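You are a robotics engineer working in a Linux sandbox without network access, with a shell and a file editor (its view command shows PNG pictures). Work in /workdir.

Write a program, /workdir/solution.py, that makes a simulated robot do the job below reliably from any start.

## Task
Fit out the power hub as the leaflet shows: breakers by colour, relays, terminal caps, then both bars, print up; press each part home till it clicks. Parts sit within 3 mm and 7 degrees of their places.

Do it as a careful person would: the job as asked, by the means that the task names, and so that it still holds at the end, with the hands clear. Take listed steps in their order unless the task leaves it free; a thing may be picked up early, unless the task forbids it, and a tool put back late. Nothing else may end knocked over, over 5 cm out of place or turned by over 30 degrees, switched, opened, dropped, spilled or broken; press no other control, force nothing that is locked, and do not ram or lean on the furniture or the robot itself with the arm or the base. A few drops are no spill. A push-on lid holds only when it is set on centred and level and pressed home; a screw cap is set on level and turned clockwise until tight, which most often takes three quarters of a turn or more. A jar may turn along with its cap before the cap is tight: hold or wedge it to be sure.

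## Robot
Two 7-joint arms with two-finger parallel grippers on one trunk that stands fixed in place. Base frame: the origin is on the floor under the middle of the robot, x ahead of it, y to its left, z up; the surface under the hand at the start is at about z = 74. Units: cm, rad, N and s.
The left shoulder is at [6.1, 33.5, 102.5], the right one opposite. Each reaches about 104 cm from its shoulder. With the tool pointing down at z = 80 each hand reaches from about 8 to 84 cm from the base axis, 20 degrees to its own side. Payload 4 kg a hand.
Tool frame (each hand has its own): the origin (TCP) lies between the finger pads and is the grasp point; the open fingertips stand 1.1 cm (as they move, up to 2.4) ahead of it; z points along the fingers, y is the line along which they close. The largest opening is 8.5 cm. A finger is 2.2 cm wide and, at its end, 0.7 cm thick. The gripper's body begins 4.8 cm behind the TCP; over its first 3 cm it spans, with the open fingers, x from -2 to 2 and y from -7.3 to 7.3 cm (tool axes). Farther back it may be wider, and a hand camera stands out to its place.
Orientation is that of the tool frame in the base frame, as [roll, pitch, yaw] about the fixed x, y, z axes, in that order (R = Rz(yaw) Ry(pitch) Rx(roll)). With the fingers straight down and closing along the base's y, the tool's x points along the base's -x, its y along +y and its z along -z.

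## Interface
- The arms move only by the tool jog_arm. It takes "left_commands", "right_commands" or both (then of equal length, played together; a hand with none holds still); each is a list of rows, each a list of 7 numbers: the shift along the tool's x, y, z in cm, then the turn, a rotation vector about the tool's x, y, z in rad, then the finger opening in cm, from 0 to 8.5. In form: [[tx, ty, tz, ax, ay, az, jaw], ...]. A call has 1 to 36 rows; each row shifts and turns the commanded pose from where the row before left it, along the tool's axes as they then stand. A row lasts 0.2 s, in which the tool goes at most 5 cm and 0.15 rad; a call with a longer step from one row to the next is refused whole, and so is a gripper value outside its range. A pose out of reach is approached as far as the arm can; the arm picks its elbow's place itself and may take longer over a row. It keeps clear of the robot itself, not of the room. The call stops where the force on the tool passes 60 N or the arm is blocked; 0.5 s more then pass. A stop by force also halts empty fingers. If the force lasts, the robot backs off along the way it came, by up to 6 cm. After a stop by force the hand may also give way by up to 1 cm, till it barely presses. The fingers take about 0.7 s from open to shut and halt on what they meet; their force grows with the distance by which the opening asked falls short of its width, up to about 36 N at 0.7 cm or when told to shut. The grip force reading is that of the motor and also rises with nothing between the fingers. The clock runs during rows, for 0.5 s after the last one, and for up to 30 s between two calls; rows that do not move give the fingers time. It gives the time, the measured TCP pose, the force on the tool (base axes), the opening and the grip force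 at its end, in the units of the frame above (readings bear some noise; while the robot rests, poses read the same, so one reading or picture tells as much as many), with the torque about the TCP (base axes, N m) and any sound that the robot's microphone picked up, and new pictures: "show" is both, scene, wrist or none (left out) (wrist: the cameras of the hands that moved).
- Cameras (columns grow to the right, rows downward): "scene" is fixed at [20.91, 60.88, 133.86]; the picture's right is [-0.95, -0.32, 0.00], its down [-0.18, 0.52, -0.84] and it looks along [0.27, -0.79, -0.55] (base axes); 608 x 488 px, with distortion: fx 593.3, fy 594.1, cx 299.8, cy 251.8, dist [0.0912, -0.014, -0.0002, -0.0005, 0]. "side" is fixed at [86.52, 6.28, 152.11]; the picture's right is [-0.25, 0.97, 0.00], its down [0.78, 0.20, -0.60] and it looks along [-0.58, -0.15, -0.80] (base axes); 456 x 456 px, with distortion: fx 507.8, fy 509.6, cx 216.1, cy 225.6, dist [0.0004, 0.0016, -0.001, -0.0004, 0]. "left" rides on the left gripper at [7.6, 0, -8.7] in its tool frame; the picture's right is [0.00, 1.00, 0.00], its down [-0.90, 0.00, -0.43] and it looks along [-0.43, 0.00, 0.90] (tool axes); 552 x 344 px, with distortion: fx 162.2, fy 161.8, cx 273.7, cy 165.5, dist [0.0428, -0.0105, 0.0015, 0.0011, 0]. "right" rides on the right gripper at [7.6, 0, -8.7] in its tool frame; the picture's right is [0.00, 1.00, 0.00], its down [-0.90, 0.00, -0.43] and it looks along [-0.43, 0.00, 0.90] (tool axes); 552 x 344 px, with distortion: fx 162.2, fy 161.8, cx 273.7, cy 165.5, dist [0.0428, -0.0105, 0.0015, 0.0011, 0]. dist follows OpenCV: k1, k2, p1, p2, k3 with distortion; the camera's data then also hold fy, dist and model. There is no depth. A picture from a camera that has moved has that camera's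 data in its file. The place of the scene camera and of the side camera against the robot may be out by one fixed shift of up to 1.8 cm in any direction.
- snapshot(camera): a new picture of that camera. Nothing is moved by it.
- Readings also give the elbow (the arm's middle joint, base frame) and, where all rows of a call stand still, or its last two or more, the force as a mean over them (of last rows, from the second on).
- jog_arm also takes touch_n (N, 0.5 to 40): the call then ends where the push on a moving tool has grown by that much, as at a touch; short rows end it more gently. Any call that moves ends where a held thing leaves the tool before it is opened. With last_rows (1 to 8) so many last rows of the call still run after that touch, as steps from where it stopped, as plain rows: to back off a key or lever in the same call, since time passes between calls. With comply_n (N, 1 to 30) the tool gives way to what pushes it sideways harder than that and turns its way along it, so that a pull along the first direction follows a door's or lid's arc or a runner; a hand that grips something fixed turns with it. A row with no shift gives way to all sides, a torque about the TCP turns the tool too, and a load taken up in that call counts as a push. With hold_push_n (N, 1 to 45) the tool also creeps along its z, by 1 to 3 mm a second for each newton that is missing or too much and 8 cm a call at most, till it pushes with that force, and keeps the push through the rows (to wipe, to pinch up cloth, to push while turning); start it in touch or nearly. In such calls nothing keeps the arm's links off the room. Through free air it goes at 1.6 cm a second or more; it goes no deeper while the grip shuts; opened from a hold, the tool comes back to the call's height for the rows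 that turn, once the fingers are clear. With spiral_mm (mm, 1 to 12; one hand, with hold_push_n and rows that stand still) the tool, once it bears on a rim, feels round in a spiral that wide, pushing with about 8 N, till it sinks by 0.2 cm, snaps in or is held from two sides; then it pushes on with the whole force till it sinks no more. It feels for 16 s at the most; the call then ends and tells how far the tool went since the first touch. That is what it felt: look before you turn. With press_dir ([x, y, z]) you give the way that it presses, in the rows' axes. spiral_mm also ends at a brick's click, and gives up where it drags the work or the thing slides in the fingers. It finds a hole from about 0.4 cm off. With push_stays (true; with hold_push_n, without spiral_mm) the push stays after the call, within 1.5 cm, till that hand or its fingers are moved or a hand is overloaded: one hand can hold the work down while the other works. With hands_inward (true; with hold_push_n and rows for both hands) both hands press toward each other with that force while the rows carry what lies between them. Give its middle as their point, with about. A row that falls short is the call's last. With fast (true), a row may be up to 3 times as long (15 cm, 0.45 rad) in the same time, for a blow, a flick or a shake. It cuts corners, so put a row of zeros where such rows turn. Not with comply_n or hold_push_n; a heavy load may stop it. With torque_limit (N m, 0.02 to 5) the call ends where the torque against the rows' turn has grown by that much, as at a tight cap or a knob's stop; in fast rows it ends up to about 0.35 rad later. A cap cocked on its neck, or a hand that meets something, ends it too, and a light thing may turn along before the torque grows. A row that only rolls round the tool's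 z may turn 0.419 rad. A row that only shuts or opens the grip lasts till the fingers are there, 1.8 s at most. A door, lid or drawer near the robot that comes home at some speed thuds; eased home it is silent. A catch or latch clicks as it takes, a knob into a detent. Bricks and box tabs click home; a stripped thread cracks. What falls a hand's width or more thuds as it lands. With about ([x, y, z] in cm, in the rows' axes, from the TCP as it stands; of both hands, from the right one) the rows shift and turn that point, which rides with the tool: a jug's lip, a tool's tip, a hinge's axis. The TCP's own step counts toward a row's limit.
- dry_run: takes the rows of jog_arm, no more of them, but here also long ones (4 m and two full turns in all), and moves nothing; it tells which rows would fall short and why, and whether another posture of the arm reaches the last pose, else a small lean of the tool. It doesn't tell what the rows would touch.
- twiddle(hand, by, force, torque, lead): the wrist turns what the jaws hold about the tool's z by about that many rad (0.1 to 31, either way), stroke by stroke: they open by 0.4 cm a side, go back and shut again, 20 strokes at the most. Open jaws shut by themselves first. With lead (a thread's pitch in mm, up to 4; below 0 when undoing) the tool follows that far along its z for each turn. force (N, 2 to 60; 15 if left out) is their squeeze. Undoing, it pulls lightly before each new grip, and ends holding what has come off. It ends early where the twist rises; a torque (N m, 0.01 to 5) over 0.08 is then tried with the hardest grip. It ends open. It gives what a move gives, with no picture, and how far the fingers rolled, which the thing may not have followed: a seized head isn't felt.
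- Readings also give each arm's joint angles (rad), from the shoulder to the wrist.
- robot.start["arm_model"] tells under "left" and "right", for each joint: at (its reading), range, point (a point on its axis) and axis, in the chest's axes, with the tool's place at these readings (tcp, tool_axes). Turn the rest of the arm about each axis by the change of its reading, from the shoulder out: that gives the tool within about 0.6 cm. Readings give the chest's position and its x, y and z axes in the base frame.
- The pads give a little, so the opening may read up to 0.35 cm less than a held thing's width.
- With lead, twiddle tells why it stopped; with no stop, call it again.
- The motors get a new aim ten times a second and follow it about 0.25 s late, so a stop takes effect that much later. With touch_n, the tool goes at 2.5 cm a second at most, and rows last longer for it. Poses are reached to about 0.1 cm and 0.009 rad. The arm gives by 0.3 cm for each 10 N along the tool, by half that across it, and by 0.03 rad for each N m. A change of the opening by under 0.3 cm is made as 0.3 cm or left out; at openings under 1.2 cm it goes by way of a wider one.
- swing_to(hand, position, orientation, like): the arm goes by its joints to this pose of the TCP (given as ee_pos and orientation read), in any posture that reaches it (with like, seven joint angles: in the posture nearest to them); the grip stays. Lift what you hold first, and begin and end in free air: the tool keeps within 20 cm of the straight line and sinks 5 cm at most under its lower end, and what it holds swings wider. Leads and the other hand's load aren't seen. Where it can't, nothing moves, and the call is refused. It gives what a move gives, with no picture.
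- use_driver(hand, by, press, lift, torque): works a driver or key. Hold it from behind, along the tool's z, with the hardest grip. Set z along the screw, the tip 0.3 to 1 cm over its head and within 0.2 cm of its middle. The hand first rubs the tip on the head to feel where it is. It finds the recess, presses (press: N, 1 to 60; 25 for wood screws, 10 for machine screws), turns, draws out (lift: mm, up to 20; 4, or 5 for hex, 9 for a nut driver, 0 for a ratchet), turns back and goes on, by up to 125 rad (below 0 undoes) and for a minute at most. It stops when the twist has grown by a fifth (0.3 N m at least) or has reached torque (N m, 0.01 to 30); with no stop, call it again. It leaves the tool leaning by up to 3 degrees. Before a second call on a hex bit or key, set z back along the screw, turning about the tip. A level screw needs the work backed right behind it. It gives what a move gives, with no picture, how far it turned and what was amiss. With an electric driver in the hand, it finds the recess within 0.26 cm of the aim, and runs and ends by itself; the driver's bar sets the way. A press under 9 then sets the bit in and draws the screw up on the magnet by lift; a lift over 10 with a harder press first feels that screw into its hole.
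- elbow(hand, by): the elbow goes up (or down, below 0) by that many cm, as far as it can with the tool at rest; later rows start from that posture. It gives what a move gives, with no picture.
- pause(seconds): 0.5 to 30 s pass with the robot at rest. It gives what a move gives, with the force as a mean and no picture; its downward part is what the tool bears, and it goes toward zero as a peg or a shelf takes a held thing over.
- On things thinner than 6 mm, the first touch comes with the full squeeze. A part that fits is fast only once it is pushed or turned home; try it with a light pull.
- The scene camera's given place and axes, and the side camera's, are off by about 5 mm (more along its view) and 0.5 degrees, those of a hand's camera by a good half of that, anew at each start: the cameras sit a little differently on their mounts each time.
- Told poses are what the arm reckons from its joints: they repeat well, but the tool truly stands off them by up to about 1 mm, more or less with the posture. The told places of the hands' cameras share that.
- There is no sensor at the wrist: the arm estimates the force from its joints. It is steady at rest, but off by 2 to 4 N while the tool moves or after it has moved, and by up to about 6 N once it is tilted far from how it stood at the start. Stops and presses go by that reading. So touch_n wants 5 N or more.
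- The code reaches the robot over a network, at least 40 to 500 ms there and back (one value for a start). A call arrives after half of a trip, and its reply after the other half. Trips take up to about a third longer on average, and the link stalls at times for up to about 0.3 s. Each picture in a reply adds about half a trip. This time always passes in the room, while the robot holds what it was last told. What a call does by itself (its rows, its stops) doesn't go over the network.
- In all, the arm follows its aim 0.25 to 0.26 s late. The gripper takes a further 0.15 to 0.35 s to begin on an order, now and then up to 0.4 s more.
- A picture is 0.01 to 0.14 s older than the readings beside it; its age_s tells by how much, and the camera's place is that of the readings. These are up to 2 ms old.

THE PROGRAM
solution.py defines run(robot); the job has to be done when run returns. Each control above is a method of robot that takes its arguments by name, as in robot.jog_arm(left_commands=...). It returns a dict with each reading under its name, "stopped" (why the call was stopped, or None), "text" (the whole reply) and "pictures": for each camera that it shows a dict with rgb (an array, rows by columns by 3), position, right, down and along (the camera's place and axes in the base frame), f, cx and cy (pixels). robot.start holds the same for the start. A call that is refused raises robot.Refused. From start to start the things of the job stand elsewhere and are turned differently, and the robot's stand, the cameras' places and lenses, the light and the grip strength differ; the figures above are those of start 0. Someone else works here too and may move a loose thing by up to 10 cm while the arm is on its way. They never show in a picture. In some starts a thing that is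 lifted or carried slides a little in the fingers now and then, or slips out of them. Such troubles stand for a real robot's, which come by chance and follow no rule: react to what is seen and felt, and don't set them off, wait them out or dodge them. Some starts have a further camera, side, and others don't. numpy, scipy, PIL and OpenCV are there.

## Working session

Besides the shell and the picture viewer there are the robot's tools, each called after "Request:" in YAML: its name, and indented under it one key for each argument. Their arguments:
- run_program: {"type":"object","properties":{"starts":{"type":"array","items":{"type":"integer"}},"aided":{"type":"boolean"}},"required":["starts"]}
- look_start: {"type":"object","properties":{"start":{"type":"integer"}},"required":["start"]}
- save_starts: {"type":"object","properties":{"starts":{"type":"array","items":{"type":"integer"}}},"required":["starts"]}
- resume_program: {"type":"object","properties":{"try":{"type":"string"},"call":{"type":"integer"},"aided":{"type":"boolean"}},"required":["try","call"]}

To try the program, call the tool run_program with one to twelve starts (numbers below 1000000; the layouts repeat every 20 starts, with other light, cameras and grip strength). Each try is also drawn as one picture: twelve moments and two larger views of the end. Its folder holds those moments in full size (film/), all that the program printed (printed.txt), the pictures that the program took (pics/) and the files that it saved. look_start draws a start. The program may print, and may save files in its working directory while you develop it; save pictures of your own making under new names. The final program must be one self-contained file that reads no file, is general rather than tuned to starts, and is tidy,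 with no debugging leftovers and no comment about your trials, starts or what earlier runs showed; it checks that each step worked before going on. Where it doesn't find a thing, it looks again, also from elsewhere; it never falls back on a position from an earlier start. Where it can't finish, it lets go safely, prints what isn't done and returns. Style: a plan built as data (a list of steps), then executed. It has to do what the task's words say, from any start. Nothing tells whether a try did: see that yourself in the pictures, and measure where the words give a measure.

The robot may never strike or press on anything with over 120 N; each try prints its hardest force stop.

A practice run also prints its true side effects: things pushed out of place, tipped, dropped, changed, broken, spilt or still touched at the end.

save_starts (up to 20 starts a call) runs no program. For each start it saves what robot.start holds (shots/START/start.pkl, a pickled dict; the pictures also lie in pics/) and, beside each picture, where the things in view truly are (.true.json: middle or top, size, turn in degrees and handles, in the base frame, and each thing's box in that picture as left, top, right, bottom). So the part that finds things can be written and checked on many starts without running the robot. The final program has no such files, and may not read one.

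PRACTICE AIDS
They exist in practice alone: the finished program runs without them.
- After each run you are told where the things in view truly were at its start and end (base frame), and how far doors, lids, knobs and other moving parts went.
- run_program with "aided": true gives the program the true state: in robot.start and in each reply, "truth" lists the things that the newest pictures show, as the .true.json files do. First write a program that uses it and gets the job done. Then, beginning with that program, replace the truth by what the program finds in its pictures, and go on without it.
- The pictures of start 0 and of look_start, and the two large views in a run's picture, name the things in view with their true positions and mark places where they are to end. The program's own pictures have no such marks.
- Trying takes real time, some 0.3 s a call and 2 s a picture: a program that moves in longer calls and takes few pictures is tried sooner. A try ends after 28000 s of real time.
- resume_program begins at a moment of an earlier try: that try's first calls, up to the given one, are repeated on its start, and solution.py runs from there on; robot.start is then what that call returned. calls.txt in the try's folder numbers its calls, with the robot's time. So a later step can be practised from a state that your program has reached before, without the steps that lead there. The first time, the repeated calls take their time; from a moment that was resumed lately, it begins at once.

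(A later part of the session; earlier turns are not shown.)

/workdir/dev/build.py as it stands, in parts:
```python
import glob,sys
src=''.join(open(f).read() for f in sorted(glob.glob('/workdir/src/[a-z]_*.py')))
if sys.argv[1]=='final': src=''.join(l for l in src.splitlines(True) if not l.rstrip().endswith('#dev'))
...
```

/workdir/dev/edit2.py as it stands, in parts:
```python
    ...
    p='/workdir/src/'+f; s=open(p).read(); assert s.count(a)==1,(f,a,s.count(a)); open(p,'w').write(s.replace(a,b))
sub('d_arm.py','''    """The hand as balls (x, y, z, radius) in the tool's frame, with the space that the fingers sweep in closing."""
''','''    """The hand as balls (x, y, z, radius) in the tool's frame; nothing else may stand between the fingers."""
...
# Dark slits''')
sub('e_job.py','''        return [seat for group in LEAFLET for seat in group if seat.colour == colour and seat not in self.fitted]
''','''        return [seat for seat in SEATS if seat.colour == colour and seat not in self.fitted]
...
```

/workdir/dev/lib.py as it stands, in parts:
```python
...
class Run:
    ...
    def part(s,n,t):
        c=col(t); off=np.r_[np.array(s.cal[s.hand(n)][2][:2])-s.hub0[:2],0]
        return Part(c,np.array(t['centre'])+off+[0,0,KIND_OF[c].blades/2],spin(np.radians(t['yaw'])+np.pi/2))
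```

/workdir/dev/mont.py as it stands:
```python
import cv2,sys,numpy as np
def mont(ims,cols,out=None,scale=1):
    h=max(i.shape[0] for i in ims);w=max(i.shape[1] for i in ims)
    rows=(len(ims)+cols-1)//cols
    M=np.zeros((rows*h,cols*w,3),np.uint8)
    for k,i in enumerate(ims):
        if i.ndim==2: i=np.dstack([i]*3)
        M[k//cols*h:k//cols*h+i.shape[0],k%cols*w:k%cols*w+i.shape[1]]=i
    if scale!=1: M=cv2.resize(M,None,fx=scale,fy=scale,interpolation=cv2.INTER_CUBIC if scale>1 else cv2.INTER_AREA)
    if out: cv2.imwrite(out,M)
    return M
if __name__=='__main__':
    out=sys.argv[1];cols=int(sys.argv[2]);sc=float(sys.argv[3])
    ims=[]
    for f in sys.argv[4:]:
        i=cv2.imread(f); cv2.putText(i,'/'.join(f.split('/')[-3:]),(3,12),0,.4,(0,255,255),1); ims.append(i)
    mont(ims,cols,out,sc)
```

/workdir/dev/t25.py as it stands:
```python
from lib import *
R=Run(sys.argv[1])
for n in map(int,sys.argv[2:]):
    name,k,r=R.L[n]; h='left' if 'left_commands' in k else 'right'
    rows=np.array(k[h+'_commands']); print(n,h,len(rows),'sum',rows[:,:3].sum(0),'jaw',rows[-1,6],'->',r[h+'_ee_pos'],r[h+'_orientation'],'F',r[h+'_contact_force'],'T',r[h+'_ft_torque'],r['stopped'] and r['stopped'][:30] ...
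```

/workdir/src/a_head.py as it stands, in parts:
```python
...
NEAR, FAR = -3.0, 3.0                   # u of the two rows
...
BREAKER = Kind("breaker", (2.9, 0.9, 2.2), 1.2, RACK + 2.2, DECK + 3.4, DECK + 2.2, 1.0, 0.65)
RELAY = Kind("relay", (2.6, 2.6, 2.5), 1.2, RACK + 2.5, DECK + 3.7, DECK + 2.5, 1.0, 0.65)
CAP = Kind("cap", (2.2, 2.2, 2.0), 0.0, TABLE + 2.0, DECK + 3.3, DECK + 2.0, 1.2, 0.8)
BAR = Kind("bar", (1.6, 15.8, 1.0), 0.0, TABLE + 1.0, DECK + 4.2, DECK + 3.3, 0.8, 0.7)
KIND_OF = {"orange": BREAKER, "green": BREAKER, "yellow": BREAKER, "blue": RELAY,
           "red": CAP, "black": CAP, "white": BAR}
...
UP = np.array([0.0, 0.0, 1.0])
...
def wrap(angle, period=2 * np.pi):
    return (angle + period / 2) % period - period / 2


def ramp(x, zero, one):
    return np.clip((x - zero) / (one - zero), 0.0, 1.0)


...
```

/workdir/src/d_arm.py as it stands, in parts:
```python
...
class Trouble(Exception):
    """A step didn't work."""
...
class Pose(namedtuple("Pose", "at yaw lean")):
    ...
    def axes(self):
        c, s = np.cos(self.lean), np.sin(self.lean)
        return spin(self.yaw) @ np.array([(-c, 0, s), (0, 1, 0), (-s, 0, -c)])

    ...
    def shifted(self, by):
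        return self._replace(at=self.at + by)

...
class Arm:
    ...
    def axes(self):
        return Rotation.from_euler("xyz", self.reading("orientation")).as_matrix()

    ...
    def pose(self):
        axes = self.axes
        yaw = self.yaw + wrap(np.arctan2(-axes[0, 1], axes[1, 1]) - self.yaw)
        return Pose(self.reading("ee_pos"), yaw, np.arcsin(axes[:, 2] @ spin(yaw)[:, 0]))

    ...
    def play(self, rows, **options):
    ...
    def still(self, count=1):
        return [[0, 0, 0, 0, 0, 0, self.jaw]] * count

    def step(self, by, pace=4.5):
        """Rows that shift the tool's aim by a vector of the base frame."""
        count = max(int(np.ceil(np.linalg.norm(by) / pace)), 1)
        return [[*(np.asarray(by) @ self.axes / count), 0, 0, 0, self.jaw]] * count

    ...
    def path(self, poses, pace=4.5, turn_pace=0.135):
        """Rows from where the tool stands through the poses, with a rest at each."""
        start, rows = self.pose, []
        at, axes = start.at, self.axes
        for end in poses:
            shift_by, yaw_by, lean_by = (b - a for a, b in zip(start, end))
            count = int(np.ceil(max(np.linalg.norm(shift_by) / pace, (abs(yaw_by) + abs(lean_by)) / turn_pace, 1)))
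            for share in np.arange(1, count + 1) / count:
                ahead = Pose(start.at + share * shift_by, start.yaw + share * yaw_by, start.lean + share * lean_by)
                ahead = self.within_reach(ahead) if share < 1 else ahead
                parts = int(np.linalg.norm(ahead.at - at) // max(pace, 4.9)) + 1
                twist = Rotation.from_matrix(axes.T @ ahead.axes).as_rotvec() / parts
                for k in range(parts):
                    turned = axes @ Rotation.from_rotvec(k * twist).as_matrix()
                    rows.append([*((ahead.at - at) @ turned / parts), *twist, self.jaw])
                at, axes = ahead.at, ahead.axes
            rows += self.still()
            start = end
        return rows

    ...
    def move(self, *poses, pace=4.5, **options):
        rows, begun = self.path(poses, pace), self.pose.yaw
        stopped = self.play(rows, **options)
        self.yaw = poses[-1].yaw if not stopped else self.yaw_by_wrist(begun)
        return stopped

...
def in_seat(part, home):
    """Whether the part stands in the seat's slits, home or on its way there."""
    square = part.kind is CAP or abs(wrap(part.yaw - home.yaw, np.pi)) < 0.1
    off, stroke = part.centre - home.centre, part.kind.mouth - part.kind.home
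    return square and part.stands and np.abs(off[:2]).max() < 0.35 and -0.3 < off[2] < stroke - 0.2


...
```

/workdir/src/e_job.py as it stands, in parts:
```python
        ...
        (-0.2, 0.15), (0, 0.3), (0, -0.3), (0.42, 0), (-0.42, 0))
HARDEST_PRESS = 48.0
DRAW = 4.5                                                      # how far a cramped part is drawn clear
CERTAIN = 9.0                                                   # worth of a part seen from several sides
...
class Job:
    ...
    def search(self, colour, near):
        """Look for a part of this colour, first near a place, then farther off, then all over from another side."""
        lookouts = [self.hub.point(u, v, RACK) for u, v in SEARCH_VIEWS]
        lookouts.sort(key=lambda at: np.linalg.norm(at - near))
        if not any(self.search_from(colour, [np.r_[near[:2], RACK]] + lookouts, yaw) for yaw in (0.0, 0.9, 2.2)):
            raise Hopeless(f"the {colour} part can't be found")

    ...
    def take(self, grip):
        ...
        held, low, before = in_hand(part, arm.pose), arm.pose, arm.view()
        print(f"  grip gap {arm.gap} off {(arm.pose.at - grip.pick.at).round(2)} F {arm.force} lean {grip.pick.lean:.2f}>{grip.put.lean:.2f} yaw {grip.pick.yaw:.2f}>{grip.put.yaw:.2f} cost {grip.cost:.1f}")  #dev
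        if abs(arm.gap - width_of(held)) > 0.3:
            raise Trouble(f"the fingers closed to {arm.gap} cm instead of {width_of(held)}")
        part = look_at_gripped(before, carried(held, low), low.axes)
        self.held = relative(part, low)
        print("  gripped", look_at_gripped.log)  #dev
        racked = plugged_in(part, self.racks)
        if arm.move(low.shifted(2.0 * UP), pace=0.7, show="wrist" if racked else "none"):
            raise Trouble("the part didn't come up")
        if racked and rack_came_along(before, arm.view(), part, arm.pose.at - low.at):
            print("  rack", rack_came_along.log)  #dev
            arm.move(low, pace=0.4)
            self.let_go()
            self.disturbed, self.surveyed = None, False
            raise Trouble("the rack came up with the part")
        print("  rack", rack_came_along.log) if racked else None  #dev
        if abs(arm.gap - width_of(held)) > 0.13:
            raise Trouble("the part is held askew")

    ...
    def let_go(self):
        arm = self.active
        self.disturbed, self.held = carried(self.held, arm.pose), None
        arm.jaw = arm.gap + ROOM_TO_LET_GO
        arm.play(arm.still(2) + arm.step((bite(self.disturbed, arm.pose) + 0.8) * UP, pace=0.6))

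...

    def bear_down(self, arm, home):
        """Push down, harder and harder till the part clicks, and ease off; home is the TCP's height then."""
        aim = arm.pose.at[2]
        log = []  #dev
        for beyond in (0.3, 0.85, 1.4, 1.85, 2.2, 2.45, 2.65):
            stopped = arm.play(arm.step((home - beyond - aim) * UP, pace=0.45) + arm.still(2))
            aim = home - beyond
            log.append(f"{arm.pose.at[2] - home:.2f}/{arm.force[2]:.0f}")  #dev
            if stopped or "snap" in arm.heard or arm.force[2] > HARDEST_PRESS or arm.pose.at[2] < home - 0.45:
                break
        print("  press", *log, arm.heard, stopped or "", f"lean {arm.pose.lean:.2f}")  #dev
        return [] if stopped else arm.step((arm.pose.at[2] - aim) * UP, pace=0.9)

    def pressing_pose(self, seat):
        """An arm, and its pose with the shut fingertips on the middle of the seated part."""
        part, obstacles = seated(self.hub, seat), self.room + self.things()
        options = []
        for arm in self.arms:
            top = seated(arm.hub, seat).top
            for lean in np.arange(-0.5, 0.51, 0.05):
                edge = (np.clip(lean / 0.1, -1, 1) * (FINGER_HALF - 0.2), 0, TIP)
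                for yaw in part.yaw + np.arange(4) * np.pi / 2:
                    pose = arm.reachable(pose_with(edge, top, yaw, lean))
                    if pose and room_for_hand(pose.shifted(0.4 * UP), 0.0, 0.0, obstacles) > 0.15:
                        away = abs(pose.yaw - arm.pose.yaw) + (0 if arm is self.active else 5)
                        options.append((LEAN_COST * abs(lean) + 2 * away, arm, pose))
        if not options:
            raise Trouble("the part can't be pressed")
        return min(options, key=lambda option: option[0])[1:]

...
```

```bash
cd /workdir; awk '/== Seat\(colour=.blue., u=-3.0/{p=1} p{print}' runs/020_start176/log.txt | cut -c1-330 | grep -v "^loose\|^racks" | head -40; cd dev; python3 t25.py ../runs/020_start176 406 407 408 409 410 411 412 413 414 415 2>&1 | cut -c1-250
```

```text
== Seat(colour='blue', u=-3.0, v=6.2)
  look left 0.73 moved [-0.15  0.04  0.  ] -2.3 at [79.32 19.74 77.15] yaw 97.9 rack -0.4
  grip gap 2.59 off [ 0.   -0.04  0.  ] F [-0.23 -0.19 -1.38] lean -0.15>-0.15 yaw 3.27>1.57 cost 2.8
  gripped 0.36 [0.13 0.01 0.01] turn [ 0.    -0.001 -0.   ]
  rack (2752, np.float32(0.189), np.float32(0.138))
  held 0.86 shift [-0.13 -0.07  0.18] turn [-0.    -0.005  0.001] marks 11/11 [ 0.02 -0.  ] 0.001
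  lead (0, 0) aim 0.65 depth 0.42 off [0.06 0.04] F [-0.69 -0.07  2.3 ]
  lead (0, 0) aim 1.10 depth 0.42 off [0.04 0.04] F [-2.08  1.15  7.74]
  lead (0, 0) aim 1.55 depth 0.46 off [0.02 0.05] F [-4.02  2.17 12.43]
  lead (0, 0) aim 2.00 depth 0.92 off [0.05 0.05] F [-4.58  2.11 12.42]
  press 0.28/3 0.28/10 0.28/16 0.28/22 0.25/26 0.23/28 0.21/30 []  lean -0.15
  press 0.31/6 0.30/12 0.30/19 0.29/22 0.20/26 0.19/28 0.19/30 []  lean -0.15
Could not yet fit the blue relay at 6.2 cm in the near row: the part didn't click home
  spots [70.  0. 76.] [(3.1, array([69.9,  0.1])), (3.0, array([71.7,  0.3]))]
  inspect left 4 at [69.9  0.1 76.3] score 0.79 [69.73  0.2  78.08] tilt 0 foot 76.23 []
== Seat(colour='blue', u=-3.0, v=6.2)
  press 0.21/3 0.20/10 0.19/16 0.19/22 0.19/25 0.18/29 0.18/31 []  lean 0.11
Could not yet fit the blue relay at 6.2 cm in the near row: the part didn't click home
  spots [70.  0. 76.] [(3.1, array([69.9,  0.1])), (3.0, array([71.7,  0.1]))]
  inspect left 4 at [69.9  0.1 76.3] score 0.79 [69.74  0.2  78.05] tilt 0 foot 76.20 []
== Seat(colour='blue', u=-3.0, v=6.2)
  press 0.20/3 0.20/11 0.19/17 0.19/23 0.18/26 0.18/30 0.18/32 []  lean 0.10
Could not yet fit the blue relay at 6.2 cm in the near row: the part didn't click home
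  spots [70.  0. 76.] [(3.1, array([69.9,  0.1])), (3.0, array([71.7,  0.1]))]
  inspect left 4 at [69.9  0.1 76.3] score 0.76 [69.74  0.21 77.75] tilt 0 foot 75.90 []
== Seat(colour='blue', u=-3.0, v=6.2)
  look left 0.79 moved [0.14 0.14 0.  ] 87.8 at [69.89  0.35 78.35] yaw -2.4 rack 0.0
  grip gap 2.76 off [-0.13 -0.    0.05] F [-1.8  -0.85  0.3 ] lean -0.20>-0.20 yaw 1.53>1.57 cost 3.0
  gripped 0.68 [-0.01 -0.07  0.  ] turn [-0.    -0.003  0.002]
    ! 414 stopped in row 2 (left hand): the arm was blocked; the commanded pose is now the measured one ['stops so far: 1', 'stopped in row 2 (left hand): the arm was blocked; the commanded pose is now the measured one']
Could not yet fit the blue relay at 6.2 cm in the near row: the left arm was stopped: stopped in row 2 (left hand): the arm was blocked; the commanded pose is now the measured one
    ! 415 stopped in row 8 (left hand): the force on the tool passed its limit at 63 N (the readings are from after the stop); the commanded pose is now the measured one ['stops so far: 2, the hardest at 63 N', 'stopped in row 8 (left hand): the force on the tool passed its limit at 63 N (the readings are from after the stop); t
Could not yet fit the blue relay at 6.2 cm in the near row: the left arm was stopped: stopped in row 8 (left hand): the force on the tool passed its limit at 63 N (the readings are from after the stop); the commanded pose is now the measured one
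Could not yet fit the blue relay at 6.2 cm in the near row: row 1 steps farther than a row can; nothing moved
Could not yet fit the blue relay at 6.2 cm in the near row: row 1 steps farther than a row can; nothing moved
While clearing the hands: row 1 steps farther than a row can; nothing moved
While clearing the hands: row 1 steps farther than a row can; nothing moved
While clearing the hands: row 1 steps farther than a row can; nothing moved
Not done: fit the blue relay at 6.2 cm in the near row; check the relays; fit the red cap at 10.3 cm in the far row; fit the black cap at 10.3 cm in the near row; check the caps; fit the white bar at -3.8 cm in the far row; fit the white bar at -3.8 cm in the near row; check the bars; take the hands away
406 left 8 sum [ -0.501 -12.739  -1.542] jaw 0.0 -> [70.69, -12.65, 86.42] [-3.138, 0.502, -3.136] F [1.5, 0.0, -1.7] T [-0.06, 0.08, 0.03] None elbow [35.39, 9.89, 121.7]
407 left 7 sum [-5.966 12.781  1.001] jaw 0.0 -> [76.48, 0.18, 88.15] [3.14, 0.398, 3.138] F [0.7, 0.3, -1.8] T [-0.06, 0.0, -0.06] None elbow [39.8, 18.62, 122.99]
408 left 6 sum [ 2.39  12.788  2.303] jaw 0.0 -> [74.53, 12.91, 85.19] [-3.14, 0.101, 3.14] F [0.5, 0.1, -1.5] T [-0.23, 0.16, 0.14] None elbow [43.41, 26.38, 120.7]
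409 left 19 sum [10.956 -5.718 -0.117] jaw 3.600410068941727 -> [69.79, 0.61, 85.66] [3.141, -0.15, -1.576] F [0.7, 0.5, -2.1] T [-0.23, -0.02, 0.03] None elbow [42.48, 20.5, 119.41]
410 left 2 sum [-0.509 -0.118  1.934] jaw 3.600192393727937 -> [69.87, 0.83, 83.69] [-3.14, -0.201, -1.609] F [-1.3, 0.4, -2.1] T [-0.18, -0.13, 0.04] None elbow [42.99, 21.99, 119.3]
411 left 6 sum [-0.497 -0.037  2.47 ] jaw 3.600192393727937 -> [69.94, 0.84, 81.16] [-3.141, -0.201, -1.609] F [0.3, -1.5, -0.8] T [0.16, 0.15, 0.18] None elbow [43.4, 22.0, 118.3]
412 left 2 sum [0. 0. 0.] jaw 0.0 -> [69.78, 0.82, 81.22] [3.134, -0.201, -1.607] F [-2.8, -0.7, 0.9] T [0.11, 0.28, 0.34] None elbow [43.4, 22.0, 118.3]
413 left 4 sum [ 0.399  0.005 -1.96 ] jaw 0.0 -> [69.69, 0.79, 81.28] [3.135, -0.194, -1.597] F [4.0, -5.1, -12.5] T [0.14, -0.12, 0.46] None elbow [43.29, 21.79, 118.49]
414 left 2 sum [ 0.612  0.242 -2.213] jaw 0.0 -> [69.51, 0.79, 81.42] [3.131, -0.197, -1.574] F [-0.5, -0.9, -5.8] T [0.08, 0.37, -0.01] stopped in row 2 (left hand):  elbow [43.21, 21.91, 118.8]
415 left 11 sum [ 6.308 12.09   1.302] jaw 0.0 -> [68.56, 0.33, 82.21] [-2.953, -0.103, -1.607] F [3.3, -0.8, -4.9] T [-0.05, 0.14, 0.03] stopped in row 8 (left hand):  elbow [39.71, 20.99, 124.69]
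```

```bash
cd /workdir; python3 - <<'E'
import glob,re,collections
rows=[]
for f in sorted(glob.glob('runs/0*/log.txt')):
    if int(f[5:8])<10: continue
    seat=None
    for l in open(f):
        if l.startswith('=='): seat=re.search(r"colour='(\w+)', u=(\S+),",l).groups()
        if l.startswith('  press'):
            v=re.findall(r'(-?\d+\.\d+)/(-?\d+)',l)
            rows.append((f[5:].split('/')[0],seat,v,'snap' in l))
print(len(rows))
by=collections.defaultdict(list)
for d,s,v,sn in rows: by[{'orange':'brk','green':'brk','yellow':'brk','blue':'relay','red':'cap','black':'cap','white':'bar'}[s[0]]].append((len(v),d,s,v,sn))
for k,L in by.items():
    print(k,collections.Counter(x[0] for x in L))
    for x in sorted(L,key=lambda x:-x[0])[:9 if k=='relay' else 3]: print('   ',x[1],x[2],' '.join('/'.join(a) for a in x[3]),x[4])
E
grep -n "press" runs/020_start176/log.txt | sed -n 9,13p
```

```text
739
brk Counter({2: 364, 1: 71, 3: 63, 5: 4, 7: 2})
    013_start103 ('yellow', '3.0') 0.21/8 0.19/16 0.18/25 0.18/32 0.17/37 0.17/41 0.17/44 False
    013_start108 ('orange', '3.0') 0.83/11 0.83/18 0.82/24 0.82/29 0.86/32 0.86/36 0.86/38 False
    011_start16 ('orange', '3.0') 0.23/8 0.21/13 0.19/19 0.18/24 0.10/27 True
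relay Counter({3: 34, 4: 21, 5: 12, 7: 7, 6: 7, 2: 4})
    010_start15 ('blue', '-3.0') 0.56/11 0.46/17 0.34/24 0.33/30 0.33/34 0.27/38 -0.03/38 True
    012_start11 ('blue', '3.0') 0.56/13 0.55/19 0.51/25 0.44/30 0.37/34 0.36/36 -0.07/34 True
    012_start14 ('blue', '3.0') 0.55/12 0.53/18 0.47/25 0.42/30 0.37/35 0.34/37 -0.09/34 True
    020_start176 ('blue', '-3.0') 0.28/3 0.28/10 0.28/16 0.28/22 0.25/26 0.23/28 0.21/30 False
    020_start176 ('blue', '-3.0') 0.31/6 0.30/12 0.30/19 0.29/22 0.20/26 0.19/28 0.19/30 False
    020_start176 ('blue', '-3.0') 0.21/3 0.20/10 0.19/16 0.19/22 0.19/25 0.18/29 0.18/31 False
    020_start176 ('blue', '-3.0') 0.20/3 0.20/11 0.19/17 0.19/23 0.18/26 0.18/30 0.18/32 False
    011_start9 ('blue', '3.0') 0.57/11 0.56/20 0.45/25 0.40/30 0.36/35 -0.06/33 True
    014_start19 ('blue', '3.0') 0.57/16 0.11/18 0.10/25 0.06/31 0.03/35 -0.44/33 True
cap Counter({3: 43, 4: 21, 2: 12, 5: 3})
    011_start16 ('black', '-3.0') 0.14/6 0.11/12 0.09/19 0.05/23 -0.01/27 True
    011_start5 ('red', '3.0') 0.18/4 0.15/12 0.13/19 0.09/24 0.03/29 True
    011_start8 ('red', '3.0') 0.06/4 0.04/9 -0.00/17 -0.03/22 -0.12/26 True
bar Counter({4: 25, 3: 23, 5: 11, 2: 9, 6: 2, 7: 1})
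    015_start127 ('white', '-3.0') 0.00/7 0.01/15 0.00/23 0.00/29 0.00/36 0.00/39 0.00/42 False
    011_start9 ('white', '3.0') 0.14/4 0.13/10 0.12/17 0.11/23 0.10/27 0.02/30 True
    012_start6 ('white', '3.0') 0.09/6 0.08/12 0.07/17 0.06/23 0.05/27 -0.06/29 True
126:  press 0.17/6 0.04/11 ['snap']  lean -0.15
134:  press 0.16/5 0.05/11 ['snap']  lean 0.10
166:  press 0.46/10 0.35/14 -0.04/17 ['snap']  lean 0.26
177:  press 0.28/3 0.28/10 0.28/16 0.28/22 0.25/26 0.23/28 0.21/30 []  lean -0.15
178:  press 0.31/6 0.30/12 0.30/19 0.29/22 0.20/26 0.19/28 0.19/30 []  lean -0.15
```

```bash
cd /workdir/dev; python3 - <<'E'
from lib import *
R=Run('../runs/020_start176')
on=False
for n,(name,k,r) in R.L.items():
    if 355<=n<=382 and name=='jog_arm':
        h='left' if 'left_commands' in k else 'right'
        rows=np.array(k[h+'_commands']); print(n,h[0],len(rows),rows[:,:3].sum(0).round(2),'j',rows[-1,6].round(1),r[h+'_ee_pos'],r[h+'_orientation'][:2],'F',r.get(h+'_mean force'),r[h+'_joint angles'][1:6:2])
E
```

```text
355 l 4 [-0.09  0.    0.57] j 0.0 [69.53, 0.59, 81.61] [-3.136, -0.153] F [-1.55, 2.78, 2.62] [1.178, 0.634, 1.278]
356 l 4 [-0.08  0.    0.54] j 0.0 [69.53, 0.58, 81.61] [-3.136, -0.153] F [-4.15, 4.19, 10.0] [1.18, 0.63, 1.279]
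357 l 4 [-0.08  0.    0.54] j 0.0 [69.54, 0.58, 81.61] [-3.136, -0.153] F [-6.44, 5.5, 16.15] [1.182, 0.628, 1.281]
358 l 3 [-0.07  0.    0.44] j 0.0 [69.53, 0.58, 81.61] [-3.136, -0.153] F [-8.84, 6.77, 22.02] [1.182, 0.628, 1.281]
359 l 3 [-0.05  0.    0.35] j 0.0 [69.53, 0.58, 81.58] [-3.135, -0.153] F [-10.34, 7.59, 25.6] [1.182, 0.628, 1.279]
360 l 3 [-0.04  0.    0.25] j 0.0 [69.53, 0.58, 81.56] [-3.135, -0.153] F [-11.37, 8.15, 28.0] [1.182, 0.63, 1.278]
361 l 3 [-0.03  0.    0.2 ] j 0.0 [69.52, 0.56, 81.54] [-3.135, -0.153] F [-12.36, 8.67, 30.42] [1.182, 0.63, 1.278]
362 l 5 [ 0.44 -0.02 -2.82] j 0.0 [69.52, 0.56, 81.54] [-3.135, -0.155] F None [1.176, 0.642, 1.269]
363 l 5 [ 0.26 -0.01 -1.69] j 3.1 [69.54, 0.47, 83.48] [-3.141, -0.159] F None [1.169, 0.592, 1.332]
364 l 2 [ 0.77  0.   -0.21] j 0.0 [69.48, -0.2, 83.85] [-3.14, -0.147] F None [1.176, 0.56, 1.354]
365 l 7 [-0.28  0.    1.92] j 0.0 [69.52, -0.24, 82.52] [-3.138, -0.147] F [-4.06, 1.09, 5.55] [1.187, 0.579, 1.323]
366 l 4 [-0.08  0.    0.54] j 0.0 [69.53, -0.25, 82.51] [-3.138, -0.147] F [-6.46, 2.32, 11.76] [1.187, 0.581, 1.321]
367 l 4 [-0.08  0.    0.54] j 0.0 [69.54, -0.26, 82.51] [-3.136, -0.147] F [-9.3, 3.93, 18.89] [1.187, 0.583, 1.319]
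368 l 3 [-0.07  0.    0.45] j 0.0 [69.59, -0.3, 82.5] [-3.133, -0.147] F [-9.6, 3.89, 22.5] [1.189, 0.579, 1.318]
369 l 3 [-0.05  0.    0.35] j 0.0 [69.78, -0.28, 82.41] [-3.127, -0.148] F [-7.92, 3.36, 25.63] [1.189, 0.583, 1.309]
370 l 3 [-0.04  0.    0.25] j 0.0 [69.78, -0.28, 82.4] [-3.127, -0.148] F [-8.66, 4.11, 27.62] [1.189, 0.583, 1.309]
371 l 3 [-0.03  0.    0.2 ] j 0.0 [69.78, -0.28, 82.4] [-3.127, -0.148] F [-9.6, 4.62, 29.95] [1.189, 0.583, 1.309]
372 l 5 [ 0.64 -0.06 -4.29] j 0.0 [69.55, -0.22, 83.86] [-3.14, -0.146] F None [1.178, 0.557, 1.356]
373 l 3 [ 0.46 -0.   -3.11] j 0.0 [69.58, -0.23, 87.0] [-3.14, -0.146] F None [1.162, 0.489, 1.438]
374 l 16 [-1.83  0.6  -7.17] j 0.0 [69.41, 0.34, 94.18] [-3.14, 0.196] F None [0.995, 0.651, 1.374]
375 l 4 [ 0.84 -0.19  9.4 ] j 0.0 [70.12, 0.11, 84.8] [3.141, 0.103] F None [1.161, 0.576, 1.356]
376 l 8 [ -0.47 -12.79  -1.47] j 0.0 [70.76, -12.64, 86.36] [-3.14, 0.499] F None [1.103, 0.74, 0.995]
377 l 7 [-5.93 12.78  0.9 ] j 0.0 [76.44, 0.11, 88.17] [3.141, 0.4] F None [1.065, 0.74, 1.049]
378 l 6 [ 2.33 12.86  2.34] j 0.0 [74.5, 12.98, 85.16] [3.14, 0.096] F None [1.136, 0.628, 1.333]
379 l 8 [  4.43 -12.7    0.96] j 0.0 [70.2, 0.33, 83.8] [3.14, 0.103] F None [1.169, 0.588, 1.337]
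380 l 7 [ 0.2  -0.    1.91] j 0.0 [70.25, 0.26, 82.39] [3.14, 0.103] F [-1.33, 0.85, 3.38] [1.183, 0.606, 1.307]
381 l 4 [ 0.06 -0.    0.55] j 0.0 [70.3, 0.26, 82.38] [3.142, 0.105] F [-3.17, 2.18, 9.94] [1.183, 0.606, 1.306]
382 l 4 [0.06 0.   0.55] j 0.0 [70.3, 0.27, 82.37] [-3.14, 0.106] F [-4.62, 2.27, 15.87] [1.182, 0.611, 1.299]
```

```bash
cd /workdir; python3 - <<'E'
import glob,re,collections
for f in sorted(glob.glob('runs/0*/log.txt')):
    if int(f[5:8])<10: continue
    seat=None; out=collections.defaultdict(list)
    for l in open(f):
        if l.startswith('=='): seat=re.search(r"colour='(\w+)', u=(\S+),",l).groups()
        if l.startswith('  press'):
            v=re.findall(r'(-?\d+\.\d+)/(-?\d+)',l); F=[int(b) for a,b in v]
            k={'orange':'brk','green':'brk','yellow':'brk','blue':'relay','red':'cap','black':'cap','white':'bar'}[seat[0]]
            out[k].append((str(F[-2]) if len(F)>1 else '0') if 'snap' in l else f'x{F[-1]}')
    if 'relay' in out and len(out['relay'])>1: print(f[5:].split('/')[0][4:].replace('start',''),' | '.join(' '.join(out[k]) for k in ('brk','relay','cap','bar')))
E
```

```text
1 7 7 5 0 8 6 5 8 9 8 | 17 25 | 21 15 | 27 28
15 7 0 5 5 5 5 6 4 5 4 | 17 38 | 14 14 | 20 5
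3 0 9 7 6 7 7 8 6 7 7 | 23 22 | 17 9 | 15 26
13 7 7 6 11 10 0 5 8 9 0 | 22 21 | 14 8 | 9 31
16 7 12 14 5 6 24 0 11 | 15 19 | 11 23 | 24 13
17 11 6 3 11 5 0 8 9 11 3 | 14 28 | 8 9 | 17 19
18 6 6 11 7 7 4 0 7 0 0 | 13 15 | 13 12 | 13 23
5 0 0 5 9 8 5 5 6 0 0 | 34 28 | 24 14 | 23 19
8 2 10 9 9 8 9 3 6 6 0 | 18 23 | 22 10 | 20 10
9 0 13 6 0 0 5 11 12 12 6 | 35 18 | 19 6 | 27 21
0 7 8 8 6 0 15 13 7 0 7 | 22 14 | 16 9 | 19 28
11 5 7 5 10 7 7 4 6 0 8 | 36 17 | 14 16 | 20 13
14 0 13 14 10 7 0 6 9 9 8 | 37 19 | 20 22 | 30 15
2 6 6 6 8 7 6 13 7 5 0 | 33 31 | 14 14 | 6 17
21 0 0 7 0 7 0 6 0 8 7 | 21 24 | 15 18 | 29 16
24 8 0 8 9 0 6 7 8 10 9 | 21 35 | 16 10 | 31 26
44 11 7 8 8 0 0 9 8 8 6 | 11 19 | 23 8 | 25 25
6 6 5 5 6 15 12 11 5 5 7 | 18 24 | 19 12 | 27 12
7 6 5 11 8 9 7 4 5 6 6 | 28 27 | 11 15 | 19 14
10 6 5 7 8 0 7 5 5 8 8 | 28 30 | 8 22 | 13 7
12 6 7 7 10 9 13 7 7 0 | 26 18 | 12 15 | 26 26
15 4 0 5 3 7 5 5 5 3 7 | 18 22 | 15 14 | 20 6
16 13 12 5 7 23 6 0 11 | 18 15 | 14 19 | 18 14
19 8 8 8 5 6 9 7 4 12 12 | 35 33 | 7 23 | 13 23
4 8 5 7 8 9 8 0 4 7 4 | 28 17 | 24 18 | 7 17
120 7 0 16 7 8 7 6 7 7 8 | 18 19 | 20 | 
122 0 8 0 7 0 6 6 7 5 0 | 36 18 | 21 16 | 28 15
123 0 8 0 7 9 6 0 6 7 8 | 34 33 | 23 19 | 27 16
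125 6 5 7 0 10 5 5 7 8 8 | 19 17 | 12 6 | 15 6
127 6 8 12 14 8 11 5 5 6 7 | 32 12 | 11 22 | 27 x42
170 6 7 0 10 0 6 12 6 6 7 10 | 27 13 | 15 15 | 26 23
172 6 0 7 6 0 5 6 6 5 8 | 25 27 | 21 15 | 13 16
174 0 0 7 6 0 8 7 6 6 | 28 15 | 14 20 | 12 9
177 5 13 4 11 4 12 5 5 6 11 | 26 29 | 17 17 | 13 22
179 6 x-1 6 8 16 4 4 11 10 4 12 | 21 32 | 6 6 | 19 6
170 7 5 7 8 6 5 4 8 7 7 | 26 12 | 24 14 | 28 29
176 2 2 8 6 7 7 16 6 6 5 | 14 x30 x30 x31 x32 |  | 
179 7 7 6 12 11 4 12 5 13 | 16 26 | 13 7 | 19
```

```bash
cd /workdir; cat > dev/edit3.py <<'E'
def sub(f,a,b):
    p='/workdir/src/'+f; s=open(p).read(); assert s.count(a)==1,(f,a,s.count(a)); open(p,'w').write(s.replace(a,b))
s=open('/workdir/src/e_job.py').read()
old=s[s.index('    def bear_down'):s.index('    def pressing_pose')]
sub('e_job.py',old,'''    def bear_down(self, arm, home):
        """Push straight down, harder and harder till the part clicks; the rows that ease off again.

        home is the TCP's height once the part is home. The arm is springy: its aim goes well below that,
        and aside as far as keeps the push from going sideways.
        """
        aim, idle = arm.pose.at, arm.force
        by = (home - 0.3 - aim[2]) * UP
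        log = []  #dev
        for _ in range(16):
            if arm.play(arm.step(by, pace=0.45) + arm.still(2)):
                print("  press", *log, "stopped")  #dev
                return []
            aim, force = aim + by, arm.force
            log.append(f"{arm.pose.at[2] - home:.2f}/{force[2]:.0f}({force[0]:.0f},{force[1]:.0f})")  #dev
            if "snap" in arm.heard or force[2] > HARDEST_PRESS or arm.pose.at[2] < home - 0.45:
                break
            aside = (force - idle)[:2] * SIDEWAYS_GIVE * ramp(force[2], 3, 8)
            by = np.r_[aside, -np.clip((HARDEST_PRESS + 2 - force[2]) / 25, 0.15, 0.55)]
        print("  press", *log, arm.heard, f"lean {arm.pose.lean:.2f} aim {(aim - arm.pose.at).round(1)}")  #dev
        return arm.step(arm.pose.at - aim, pace=0.9)

''')
sub('e_job.py','''HARDEST_PRESS = 48.0
''','''HARDEST_PRESS = 51.0                                            # N
SIDEWAYS_GIVE = 0.03                                            # cm for each N
''')
sub('e_job.py','''        if arm.move(low.shifted(2.0 * UP), pace=0.7, show="wrist" if racked else "none"):
            raise Trouble("the part didn't come up")
''','''        arm.move(low.shifted(2.0 * UP), pace=0.7, show="wrist" if racked else "none")
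        if arm.pose.at[2] < low.at[2] + 1.0:
            self.let_go()
            raise Trouble("the part didn't come up")
''')
sub('d_arm.py','''    square = part.kind is CAP or abs(wrap(part.yaw - home.yaw, np.pi)) < 0.1
''','''    square = part.kind is CAP or abs(wrap(part.yaw - home.yaw, np.pi / 2 if part.kind is RELAY else np.pi)) < 0.1
''')
sub('d_arm.py','''                parts = int(np.linalg.norm(ahead.at - at) // max(pace, 4.9)) + 1
                twist = Rotation.from_matrix(axes.T @ ahead.axes).as_rotvec() / parts
                for k in range(parts):
                    turned = axes @ Rotation.from_rotvec(k * twist).as_matrix()
                    rows.append([*((ahead.at - at) @ turned / parts), *twist, self.jaw])
''','''                way, twist = ahead.at - at, Rotation.from_matrix(axes.T @ ahead.axes).as_rotvec()
                parts = int(max(np.linalg.norm(way) / max(pace, 4.9), np.linalg.norm(twist) / (1.08 * turn_pace))) + 1
                for k in range(parts):
                    turned = axes @ Rotation.from_rotvec(twist * k / parts).as_matrix()
                    rows.append([*(way @ turned / parts), *(twist / parts), self.jaw])
''')
E
python3 dev/edit3.py
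cat > dev/repress.py <<'E'

_plain_fit = Job.check
def _check(self, seats):
    if KIND_OF[seats[0].colour] is BAR or (seats[0].u == FAR and KIND_OF[seats[0].colour] is BREAKER):
        self.arms[0].popped = True; print('FAKE POP')
    _plain_fit(self, seats)
Job.check = _check
E
python3 dev/build.py dev repress
```

```text
1949 lines
```

Request:
run_program:
  starts: [176,188,183]

```text
start 176: the program ran to its end; ended at 1535 s after 640 calls; force stops 0; side effects: none; picture: runs/021_start176/film.png
truly, at the start (base frame, cm): relay middle [79.4, 19.7, 76.5], turned 8.0 degrees; relay middle [71.1, -25.5, 76.5], turned -13.0 degrees; orange breaker middle [69.9, 18.4, 76.4], turned 8.0 degrees; green breaker middle [53.9, -21.6, 76.4], turned -13.0 degrees; orange breaker middle [58.0, 16.8, 76.4], turned 8.0 degrees; yellow breaker middle [61.7, -23.3, 76.4], turned -13.0 degrees; green breaker middle [50.0, -20.7, 76.4], turned -13.0 degrees; yellow breaker middle [62.0, 17.3, 76.4], turned 8.0 degrees; orange breaker middle [65.6, -24.2, 76.4], turned -13.0 degrees; green breaker middle [65.9, 17.9, 76.4], turned 8.0 degrees; orange breaker middle [73.8, 18.9, 76.4], turned 8.0 degrees; yellow breaker middle [57.8, -22.5, 76.4], turned -13.0 degrees; black terminal cap middle [48.4, -9.3, 75.0], turned 109.0 degrees; retaining bar middle [53.5, -6.6, 74.5], turned -98.0 degrees; red terminal cap middle [52.1, 6.7, 75.0], turned -17.0 degrees; retaining bar middle [61.1, -0.1, 74.5], turned -83.0 degrees
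truly, at the end (base frame, cm): relay middle [69.5, 0.2, 77.8], turned -90.0 degrees; relay middle [75.5, 0.2, 77.8], turned 90.0 degrees; orange breaker middle [69.5, -5.0, 77.7], turned -90.0 degrees; green breaker middle [69.5, -14.6, 77.7], turned 90.0 degrees; orange breaker middle [75.5, -12.2, 77.7], turned -90.0 degrees; yellow breaker middle [69.5, -12.2, 77.7], turned 90.0 degrees; green breaker middle [75.5, -9.8, 77.7], turned 90.0 degrees; orange breaker middle [69.5, -9.8, 77.7], turned 91.0 degrees; green breaker middle [69.5, -7.4, 77.7], turned -89.0 degrees; orange breaker middle [75.5, -7.4, 77.7], turned 91.0 degrees; yellow breaker middle [75.5, -14.6, 77.7], turned 90.0 degrees; black terminal cap middle [69.5, 4.3, 78.2], turned 113.0 degrees; retaining bar middle [69.5, -9.8, 80.0], turned -90.0 degrees; red terminal cap middle [75.5, 4.3, 78.2], turned -18.0 degrees; retaining bar middle [75.5, -9.8, 80.0], turned -90.0 degrees; roller thumb nut middle [70.5, 47.0, 95.0], turned -90.0 degrees
Could not yet check the bars: the part didn't click home
Could not yet check the bars: the part didn't click home
Could not yet check the bars: the part didn't click home
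Could not yet check the bars: the part didn't click home
Could not yet check the bars: the part didn't click home
Could not yet check the bars: the part can't be pressed
Could not yet check the bars: the orange part can't be found
Not done: check the bars; take the hands away
 calls 640 clock 1534.4

start 188: the program ran to its end; ended at 1094 s after 553 calls; force stops 0; side effects: none; picture: runs/021_start188/film.png
truly, at the start (base frame, cm): relay middle [67.5, 24.9, 76.5], turned 11.0 degrees; relay middle [70.9, -21.2, 76.5], turned 4.0 degrees; orange breaker middle [58.0, 23.1, 76.4], turned 11.0 degrees; green breaker middle [53.4, -22.5, 76.4], turned 4.0 degrees; orange breaker middle [46.3, 20.7, 76.4], turned 11.0 degrees; yellow breaker middle [61.4, -21.9, 76.4], turned 4.0 degrees; green breaker middle [49.4, -22.8, 76.4], turned 4.0 degrees; yellow breaker middle [50.2, 21.5, 76.4], turned 11.0 degrees; orange breaker middle [65.3, -21.6, 76.4], turned 4.0 degrees; green breaker middle [54.1, 22.3, 76.4], turned 11.0 degrees; orange breaker middle [62.0, 23.8, 76.4], turned 11.0 degrees; yellow breaker middle [57.4, -22.2, 76.4], turned 4.0 degrees; black terminal cap middle [54.7, -14.5, 75.0], turned -113.0 degrees; retaining bar middle [50.9, 0.4, 74.5], turned -92.0 degrees; red terminal cap middle [46.6, 6.0, 75.0], turned -19.0 degrees; retaining bar middle [56.0, -2.0, 74.5], turned -86.0 degrees
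truly, at the end (base frame, cm): relay middle [70.5, 5.2, 77.8], turned 90.0 degrees; relay middle [64.5, 5.2, 77.8], turned 90.0 degrees; orange breaker middle [64.5, -4.8, 77.7], turned -90.0 degrees; green breaker middle [64.5, -9.6, 77.7], turned 90.0 degrees; orange breaker middle [70.5, -2.4, 77.7], turned -90.0 degrees; yellow breaker middle [70.5, -9.6, 77.7], turned 91.0 degrees; green breaker middle [70.5, -4.8, 77.7], turned 90.0 degrees; yellow breaker middle [70.5, 0.0, 77.7], turned -91.0 degrees; orange breaker middle [70.5, -7.2, 77.7], turned 90.0 degrees; green breaker middle [64.5, -2.4, 77.7], turned -90.0 degrees; orange breaker middle [64.5, 0.0, 77.7], turned -90.0 degrees; yellow breaker middle [64.5, -7.2, 77.7], turned 90.0 degrees; black terminal cap middle [64.5, 9.3, 78.2], turned -110.0 degrees; retaining bar middle [64.5, -4.8, 80.0], turned -90.0 degrees; red terminal cap middle [70.5, 9.3, 78.2], turned -20.0 degrees; retaining bar middle [70.5, -4.8, 80.0], turned -90.0 degrees
 yellow breaker at 1.0 cm in the far row: the left arm was stopped: stopped in row 3 (left hand): the held thing left the tool; the commanded pose is
Could not yet check the bars: the part didn't click home
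The hub is fitted out.
 calls 553 clock 1094.2

start 183: the program ran to its end; ended at 832 s after 430 calls; force stops 0; side effects: none; picture: runs/021_start183/film.png
truly, at the start (base frame, cm): relay middle [53.0, 24.3, 76.5], turned -5.0 degrees; relay middle [53.1, -15.8, 76.5], turned 5.0 degrees; orange breaker middle [43.4, 25.2, 76.4], turned -5.0 degrees; green breaker middle [35.5, -17.4, 76.4], turned 5.0 degrees; orange breaker middle [31.5, 26.3, 76.4], turned -5.0 degrees; yellow breaker middle [43.5, -16.7, 76.4], turned 5.0 degrees; green breaker middle [31.6, -17.8, 76.4], turned 5.0 degrees; yellow breaker middle [35.4, 26.0, 76.4], turned -5.0 degrees; orange breaker middle [47.5, -16.3, 76.4], turned 5.0 degrees; green breaker middle [39.4, 25.6, 76.4], turned -5.0 degrees; orange breaker middle [47.4, 24.9, 76.4], turned -5.0 degrees; yellow breaker middle [39.5, -17.1, 76.4], turned 5.0 degrees; black terminal cap middle [29.2, -3.5, 75.0], turned 176.0 degrees; retaining bar middle [33.5, -1.5, 74.5], turned -94.0 degrees; red terminal cap middle [37.2, 15.0, 75.0], turned -2.0 degrees; retaining bar middle [40.9, 1.4, 74.5], turned -79.0 degrees
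truly, at the end (base frame, cm): relay middle [49.5, 10.2, 77.8], turned -90.0 degrees; relay middle [55.5, 10.2, 77.8], turned -90.0 degrees; orange breaker middle [49.5, 0.2, 77.7], turned -90.0 degrees; green breaker middle [55.5, 0.2, 77.7], turned 90.0 degrees; orange breaker middle [49.5, 5.0, 77.7], turned -90.0 degrees; yellow breaker middle [49.5, -2.2, 77.7], turned 91.0 degrees; green breaker middle [49.5, -4.6, 77.7], turned 90.0 degrees; yellow breaker middle [55.5, 5.0, 77.7], turned -91.0 degrees; orange breaker middle [55.5, -2.2, 77.7], turned 90.0 degrees; green breaker middle [49.5, 2.6, 77.7], turned -90.0 degrees; orange breaker middle [55.5, 2.6, 77.7], turned -90.0 degrees; yellow breaker middle [55.5, -4.6, 77.7], turned 90.0 degrees; black terminal cap middle [49.5, 14.3, 78.2], turned 173.0 degrees; retaining bar middle [49.5, 0.2, 80.0], turned -90.0 degrees; red terminal cap middle [55.5, 14.3, 78.2], turned -3.0 degrees; retaining bar middle [55.5, 0.2, 80.0], turned -90.0 degrees
The hub is fitted out.
 calls 430 clock 832.1
```

```bash
cd /workdir; f=runs/021_start176/log.txt; awk '/== Seat\(colour=.blue., u=3.0/{p=1} p{print}' $f | grep "press\|Could\|FAKE\|==" | cut -c1-260 | head -24; echo; awk '/FAKE/{p++} p==1{print}' $f | grep press | head -3 | cut -c1-260; echo; awk '/FAKE/{p++} p>=2{print}' runs/021_start188/log.txt | grep "press\|Could" | head -8 | cut -c1-260
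```

```text
== Seat(colour='blue', u=3.0, v=6.2)
  press 0.52/12(-1,-0) 0.38/16(-2,-1) 0.01/17(1,-0) ['snap'] lean 0.26 aim [-0.2 -0.1 -1.4]
== Seat(colour='blue', u=-3.0, v=6.2)
  press 0.59/9(-4,-1) 0.54/14(-4,-0) 0.45/20(-4,0) 0.40/25(-4,-1) -0.05/26(-1,-2) ['snap'] lean -0.17 aim [-0.5  0.2 -2.4]
== Seat(colour='red', u=3.0, v=10.3)
  press 0.02/3(0,-0) -0.01/8(-1,0) -0.10/14(-3,1) ['snap'] lean 0.26 aim [-0.1  0.1 -1.3]
== Seat(colour='black', u=-3.0, v=10.3)
  press 0.03/2(-2,-0) 0.00/9(-5,1) -0.02/14(-3,0) -0.04/20(-4,2) -0.13/26(-5,2) ['snap'] lean 0.06 aim [-0.4  0.  -2.4]
== Seat(colour='white', u=3.0, v=-3.8)
  press 0.23/9(-2,-2) 0.22/14(-3,-3) 0.20/20(-3,-3) 0.10/24(-4,-1) ['snap'] lean -0.46 aim [-0.2 -0.2 -2. ]
== Seat(colour='white', u=-3.0, v=-3.8)
  press 0.12/8(0,-1) 0.11/16(-3,-3) 0.03/19(-2,-1) ['snap'] lean -0.00 aim [-0.1 -0.  -1.4]
FAKE POP
  press 0.03/5(-0,-2) 0.03/12(-3,-3) 0.03/19(-3,-3) 0.02/25(-5,-5) 0.02/31(-5,-4) 0.02/38(-6,-5) 0.02/43(-5,-5) 0.01/48(-6,-5) stopped
  press 0.12/5(-0,-1) 0.12/12(-3,-2) 0.11/18(-4,-3) 0.11/24(-4,-3) 0.10/30(-4,-4) 0.10/35(-3,-3) 0.09/42(-5,-3) stopped
  press 0.08/5(-1,-2) 0.06/11(-4,-3) 0.05/17(-5,-3) 0.04/21(-4,-3) 0.04/26(-5,-3) 0.01/33(-4,-4) 0.01/38(-4,-3) stopped
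  press 0.09/5(1,-3) 0.06/12(-2,-5) 0.05/15(-2,-4) 0.05/19(-1,-3) 0.04/25(-3,-3) 0.04/29(-3,-3) stopped
Could not yet check the bars: the part didn't click home
FAKE POP
  press -0.09/2(-1,0) -0.11/8(-4,1) -0.13/14(-5,1) -0.13/21(-4,1) -0.14/26(-4,2) -0.14/33(-5,2) -0.14/38(-3,1) -0.14/45(-5,2) stopped
  press -0.03/2(1,0) -0.03/7(-1,2) -0.04/11(-2,2) -0.04/17(-3,3) -0.05/21(-2,3) -0.04/26(-2,3) stopped
Could not yet check the bars: the part didn't click home
FAKE POP
  press 0.06/5(2,-1) 0.04/11(0,-2) 0.02/17(-3,-3) 0.02/23(-3,-4) 0.01/28(-3,-3) 0.01/34(-4,-4) 0.01/40(-4,-3) stopped

  press 0.04/7(2,-1) 0.04/14(-1,-2) 0.03/20(-2,-3) 0.03/26(-2,-2) 0.03/32(-2,-2) 0.02/38(-3,-2) 0.01/44(-3,-2) 0.01/48(-3,-2) stopped
  press 0.06/7(-1,-1) 0.06/13(-3,-3) 0.06/19(-4,-3) 0.05/25(-4,-3) 0.05/31(-4,-3) 0.05/37(-4,-2) 0.04/43(-6,-3) stopped
  press 0.07/6(3,-1) 0.06/13(-1,-3) 0.06/19(-1,-2) 0.05/25(-0,-2) 0.05/31(-3,-2) 0.05/36(-0,-2) 0.04/42(-3,-3) stopped

  press -0.06/4(-1,-1) -0.06/12(-4,-2) -0.07/18(-5,-2) -0.07/25(-5,-2) -0.07/31(-5,-2) -0.07/38(-6,-2) -0.08/45(-6,-3) -0.08/48(-4,-2) -0.08/51(-4,-2) stopped
  press -0.06/4(-0,-1) -0.06/11(-3,-2) -0.07/17(-3,-3) -0.07/22(-3,-2) -0.07/29(-4,-2) -0.08/34(-5,-3) -0.07/41(-5,-2) stopped
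  press -0.05/3(-1,-1) -0.07/10(-2,-2) -0.08/16(-3,-3) -0.09/21(-4,-3) -0.10/27(-3,-2) -0.10/33(-4,-3) -0.10/38(-4,-3) stopped
  press -0.02/5(-2,-2) -0.04/11(-4,-3) -0.06/17(-2,-1) -0.07/23(-5,-3) -0.08/26(-2,-0) -0.08/32(-4,-2) -0.09/37(-3,-0) stopped
Could not yet check the bars: the part didn't click home
  press -0.04/4(-1,1) -0.06/11(-2,2) -0.07/19(-4,3) -0.08/26(-5,4) -0.08/32(-4,3) -0.09/40(-5,4) -0.09/46(-4,3) -0.09/50(-4,3) -0.09/51(-2,3) -0.10/54(-3,3) [] lean 0.03 aim [-0.8  0.4 -4. ]
  press 0.01/4(-0,2) 0.00/11(-3,3) 0.00/16(-3,4) 0.00/22(-2,2) -0.01/27(-2,3) -0.02/34(-3,4) -0.02/39(-2,4) stopped
  press 0.00/3(1,-0) 0.00/10(-1,1) -0.01/18(-4,3) -0.01/24(-3,3) -0.01/29(-3,3) -0.01/36(-4,3) -0.01/42(-4,4) -0.01/47(-3,2) stopped
```

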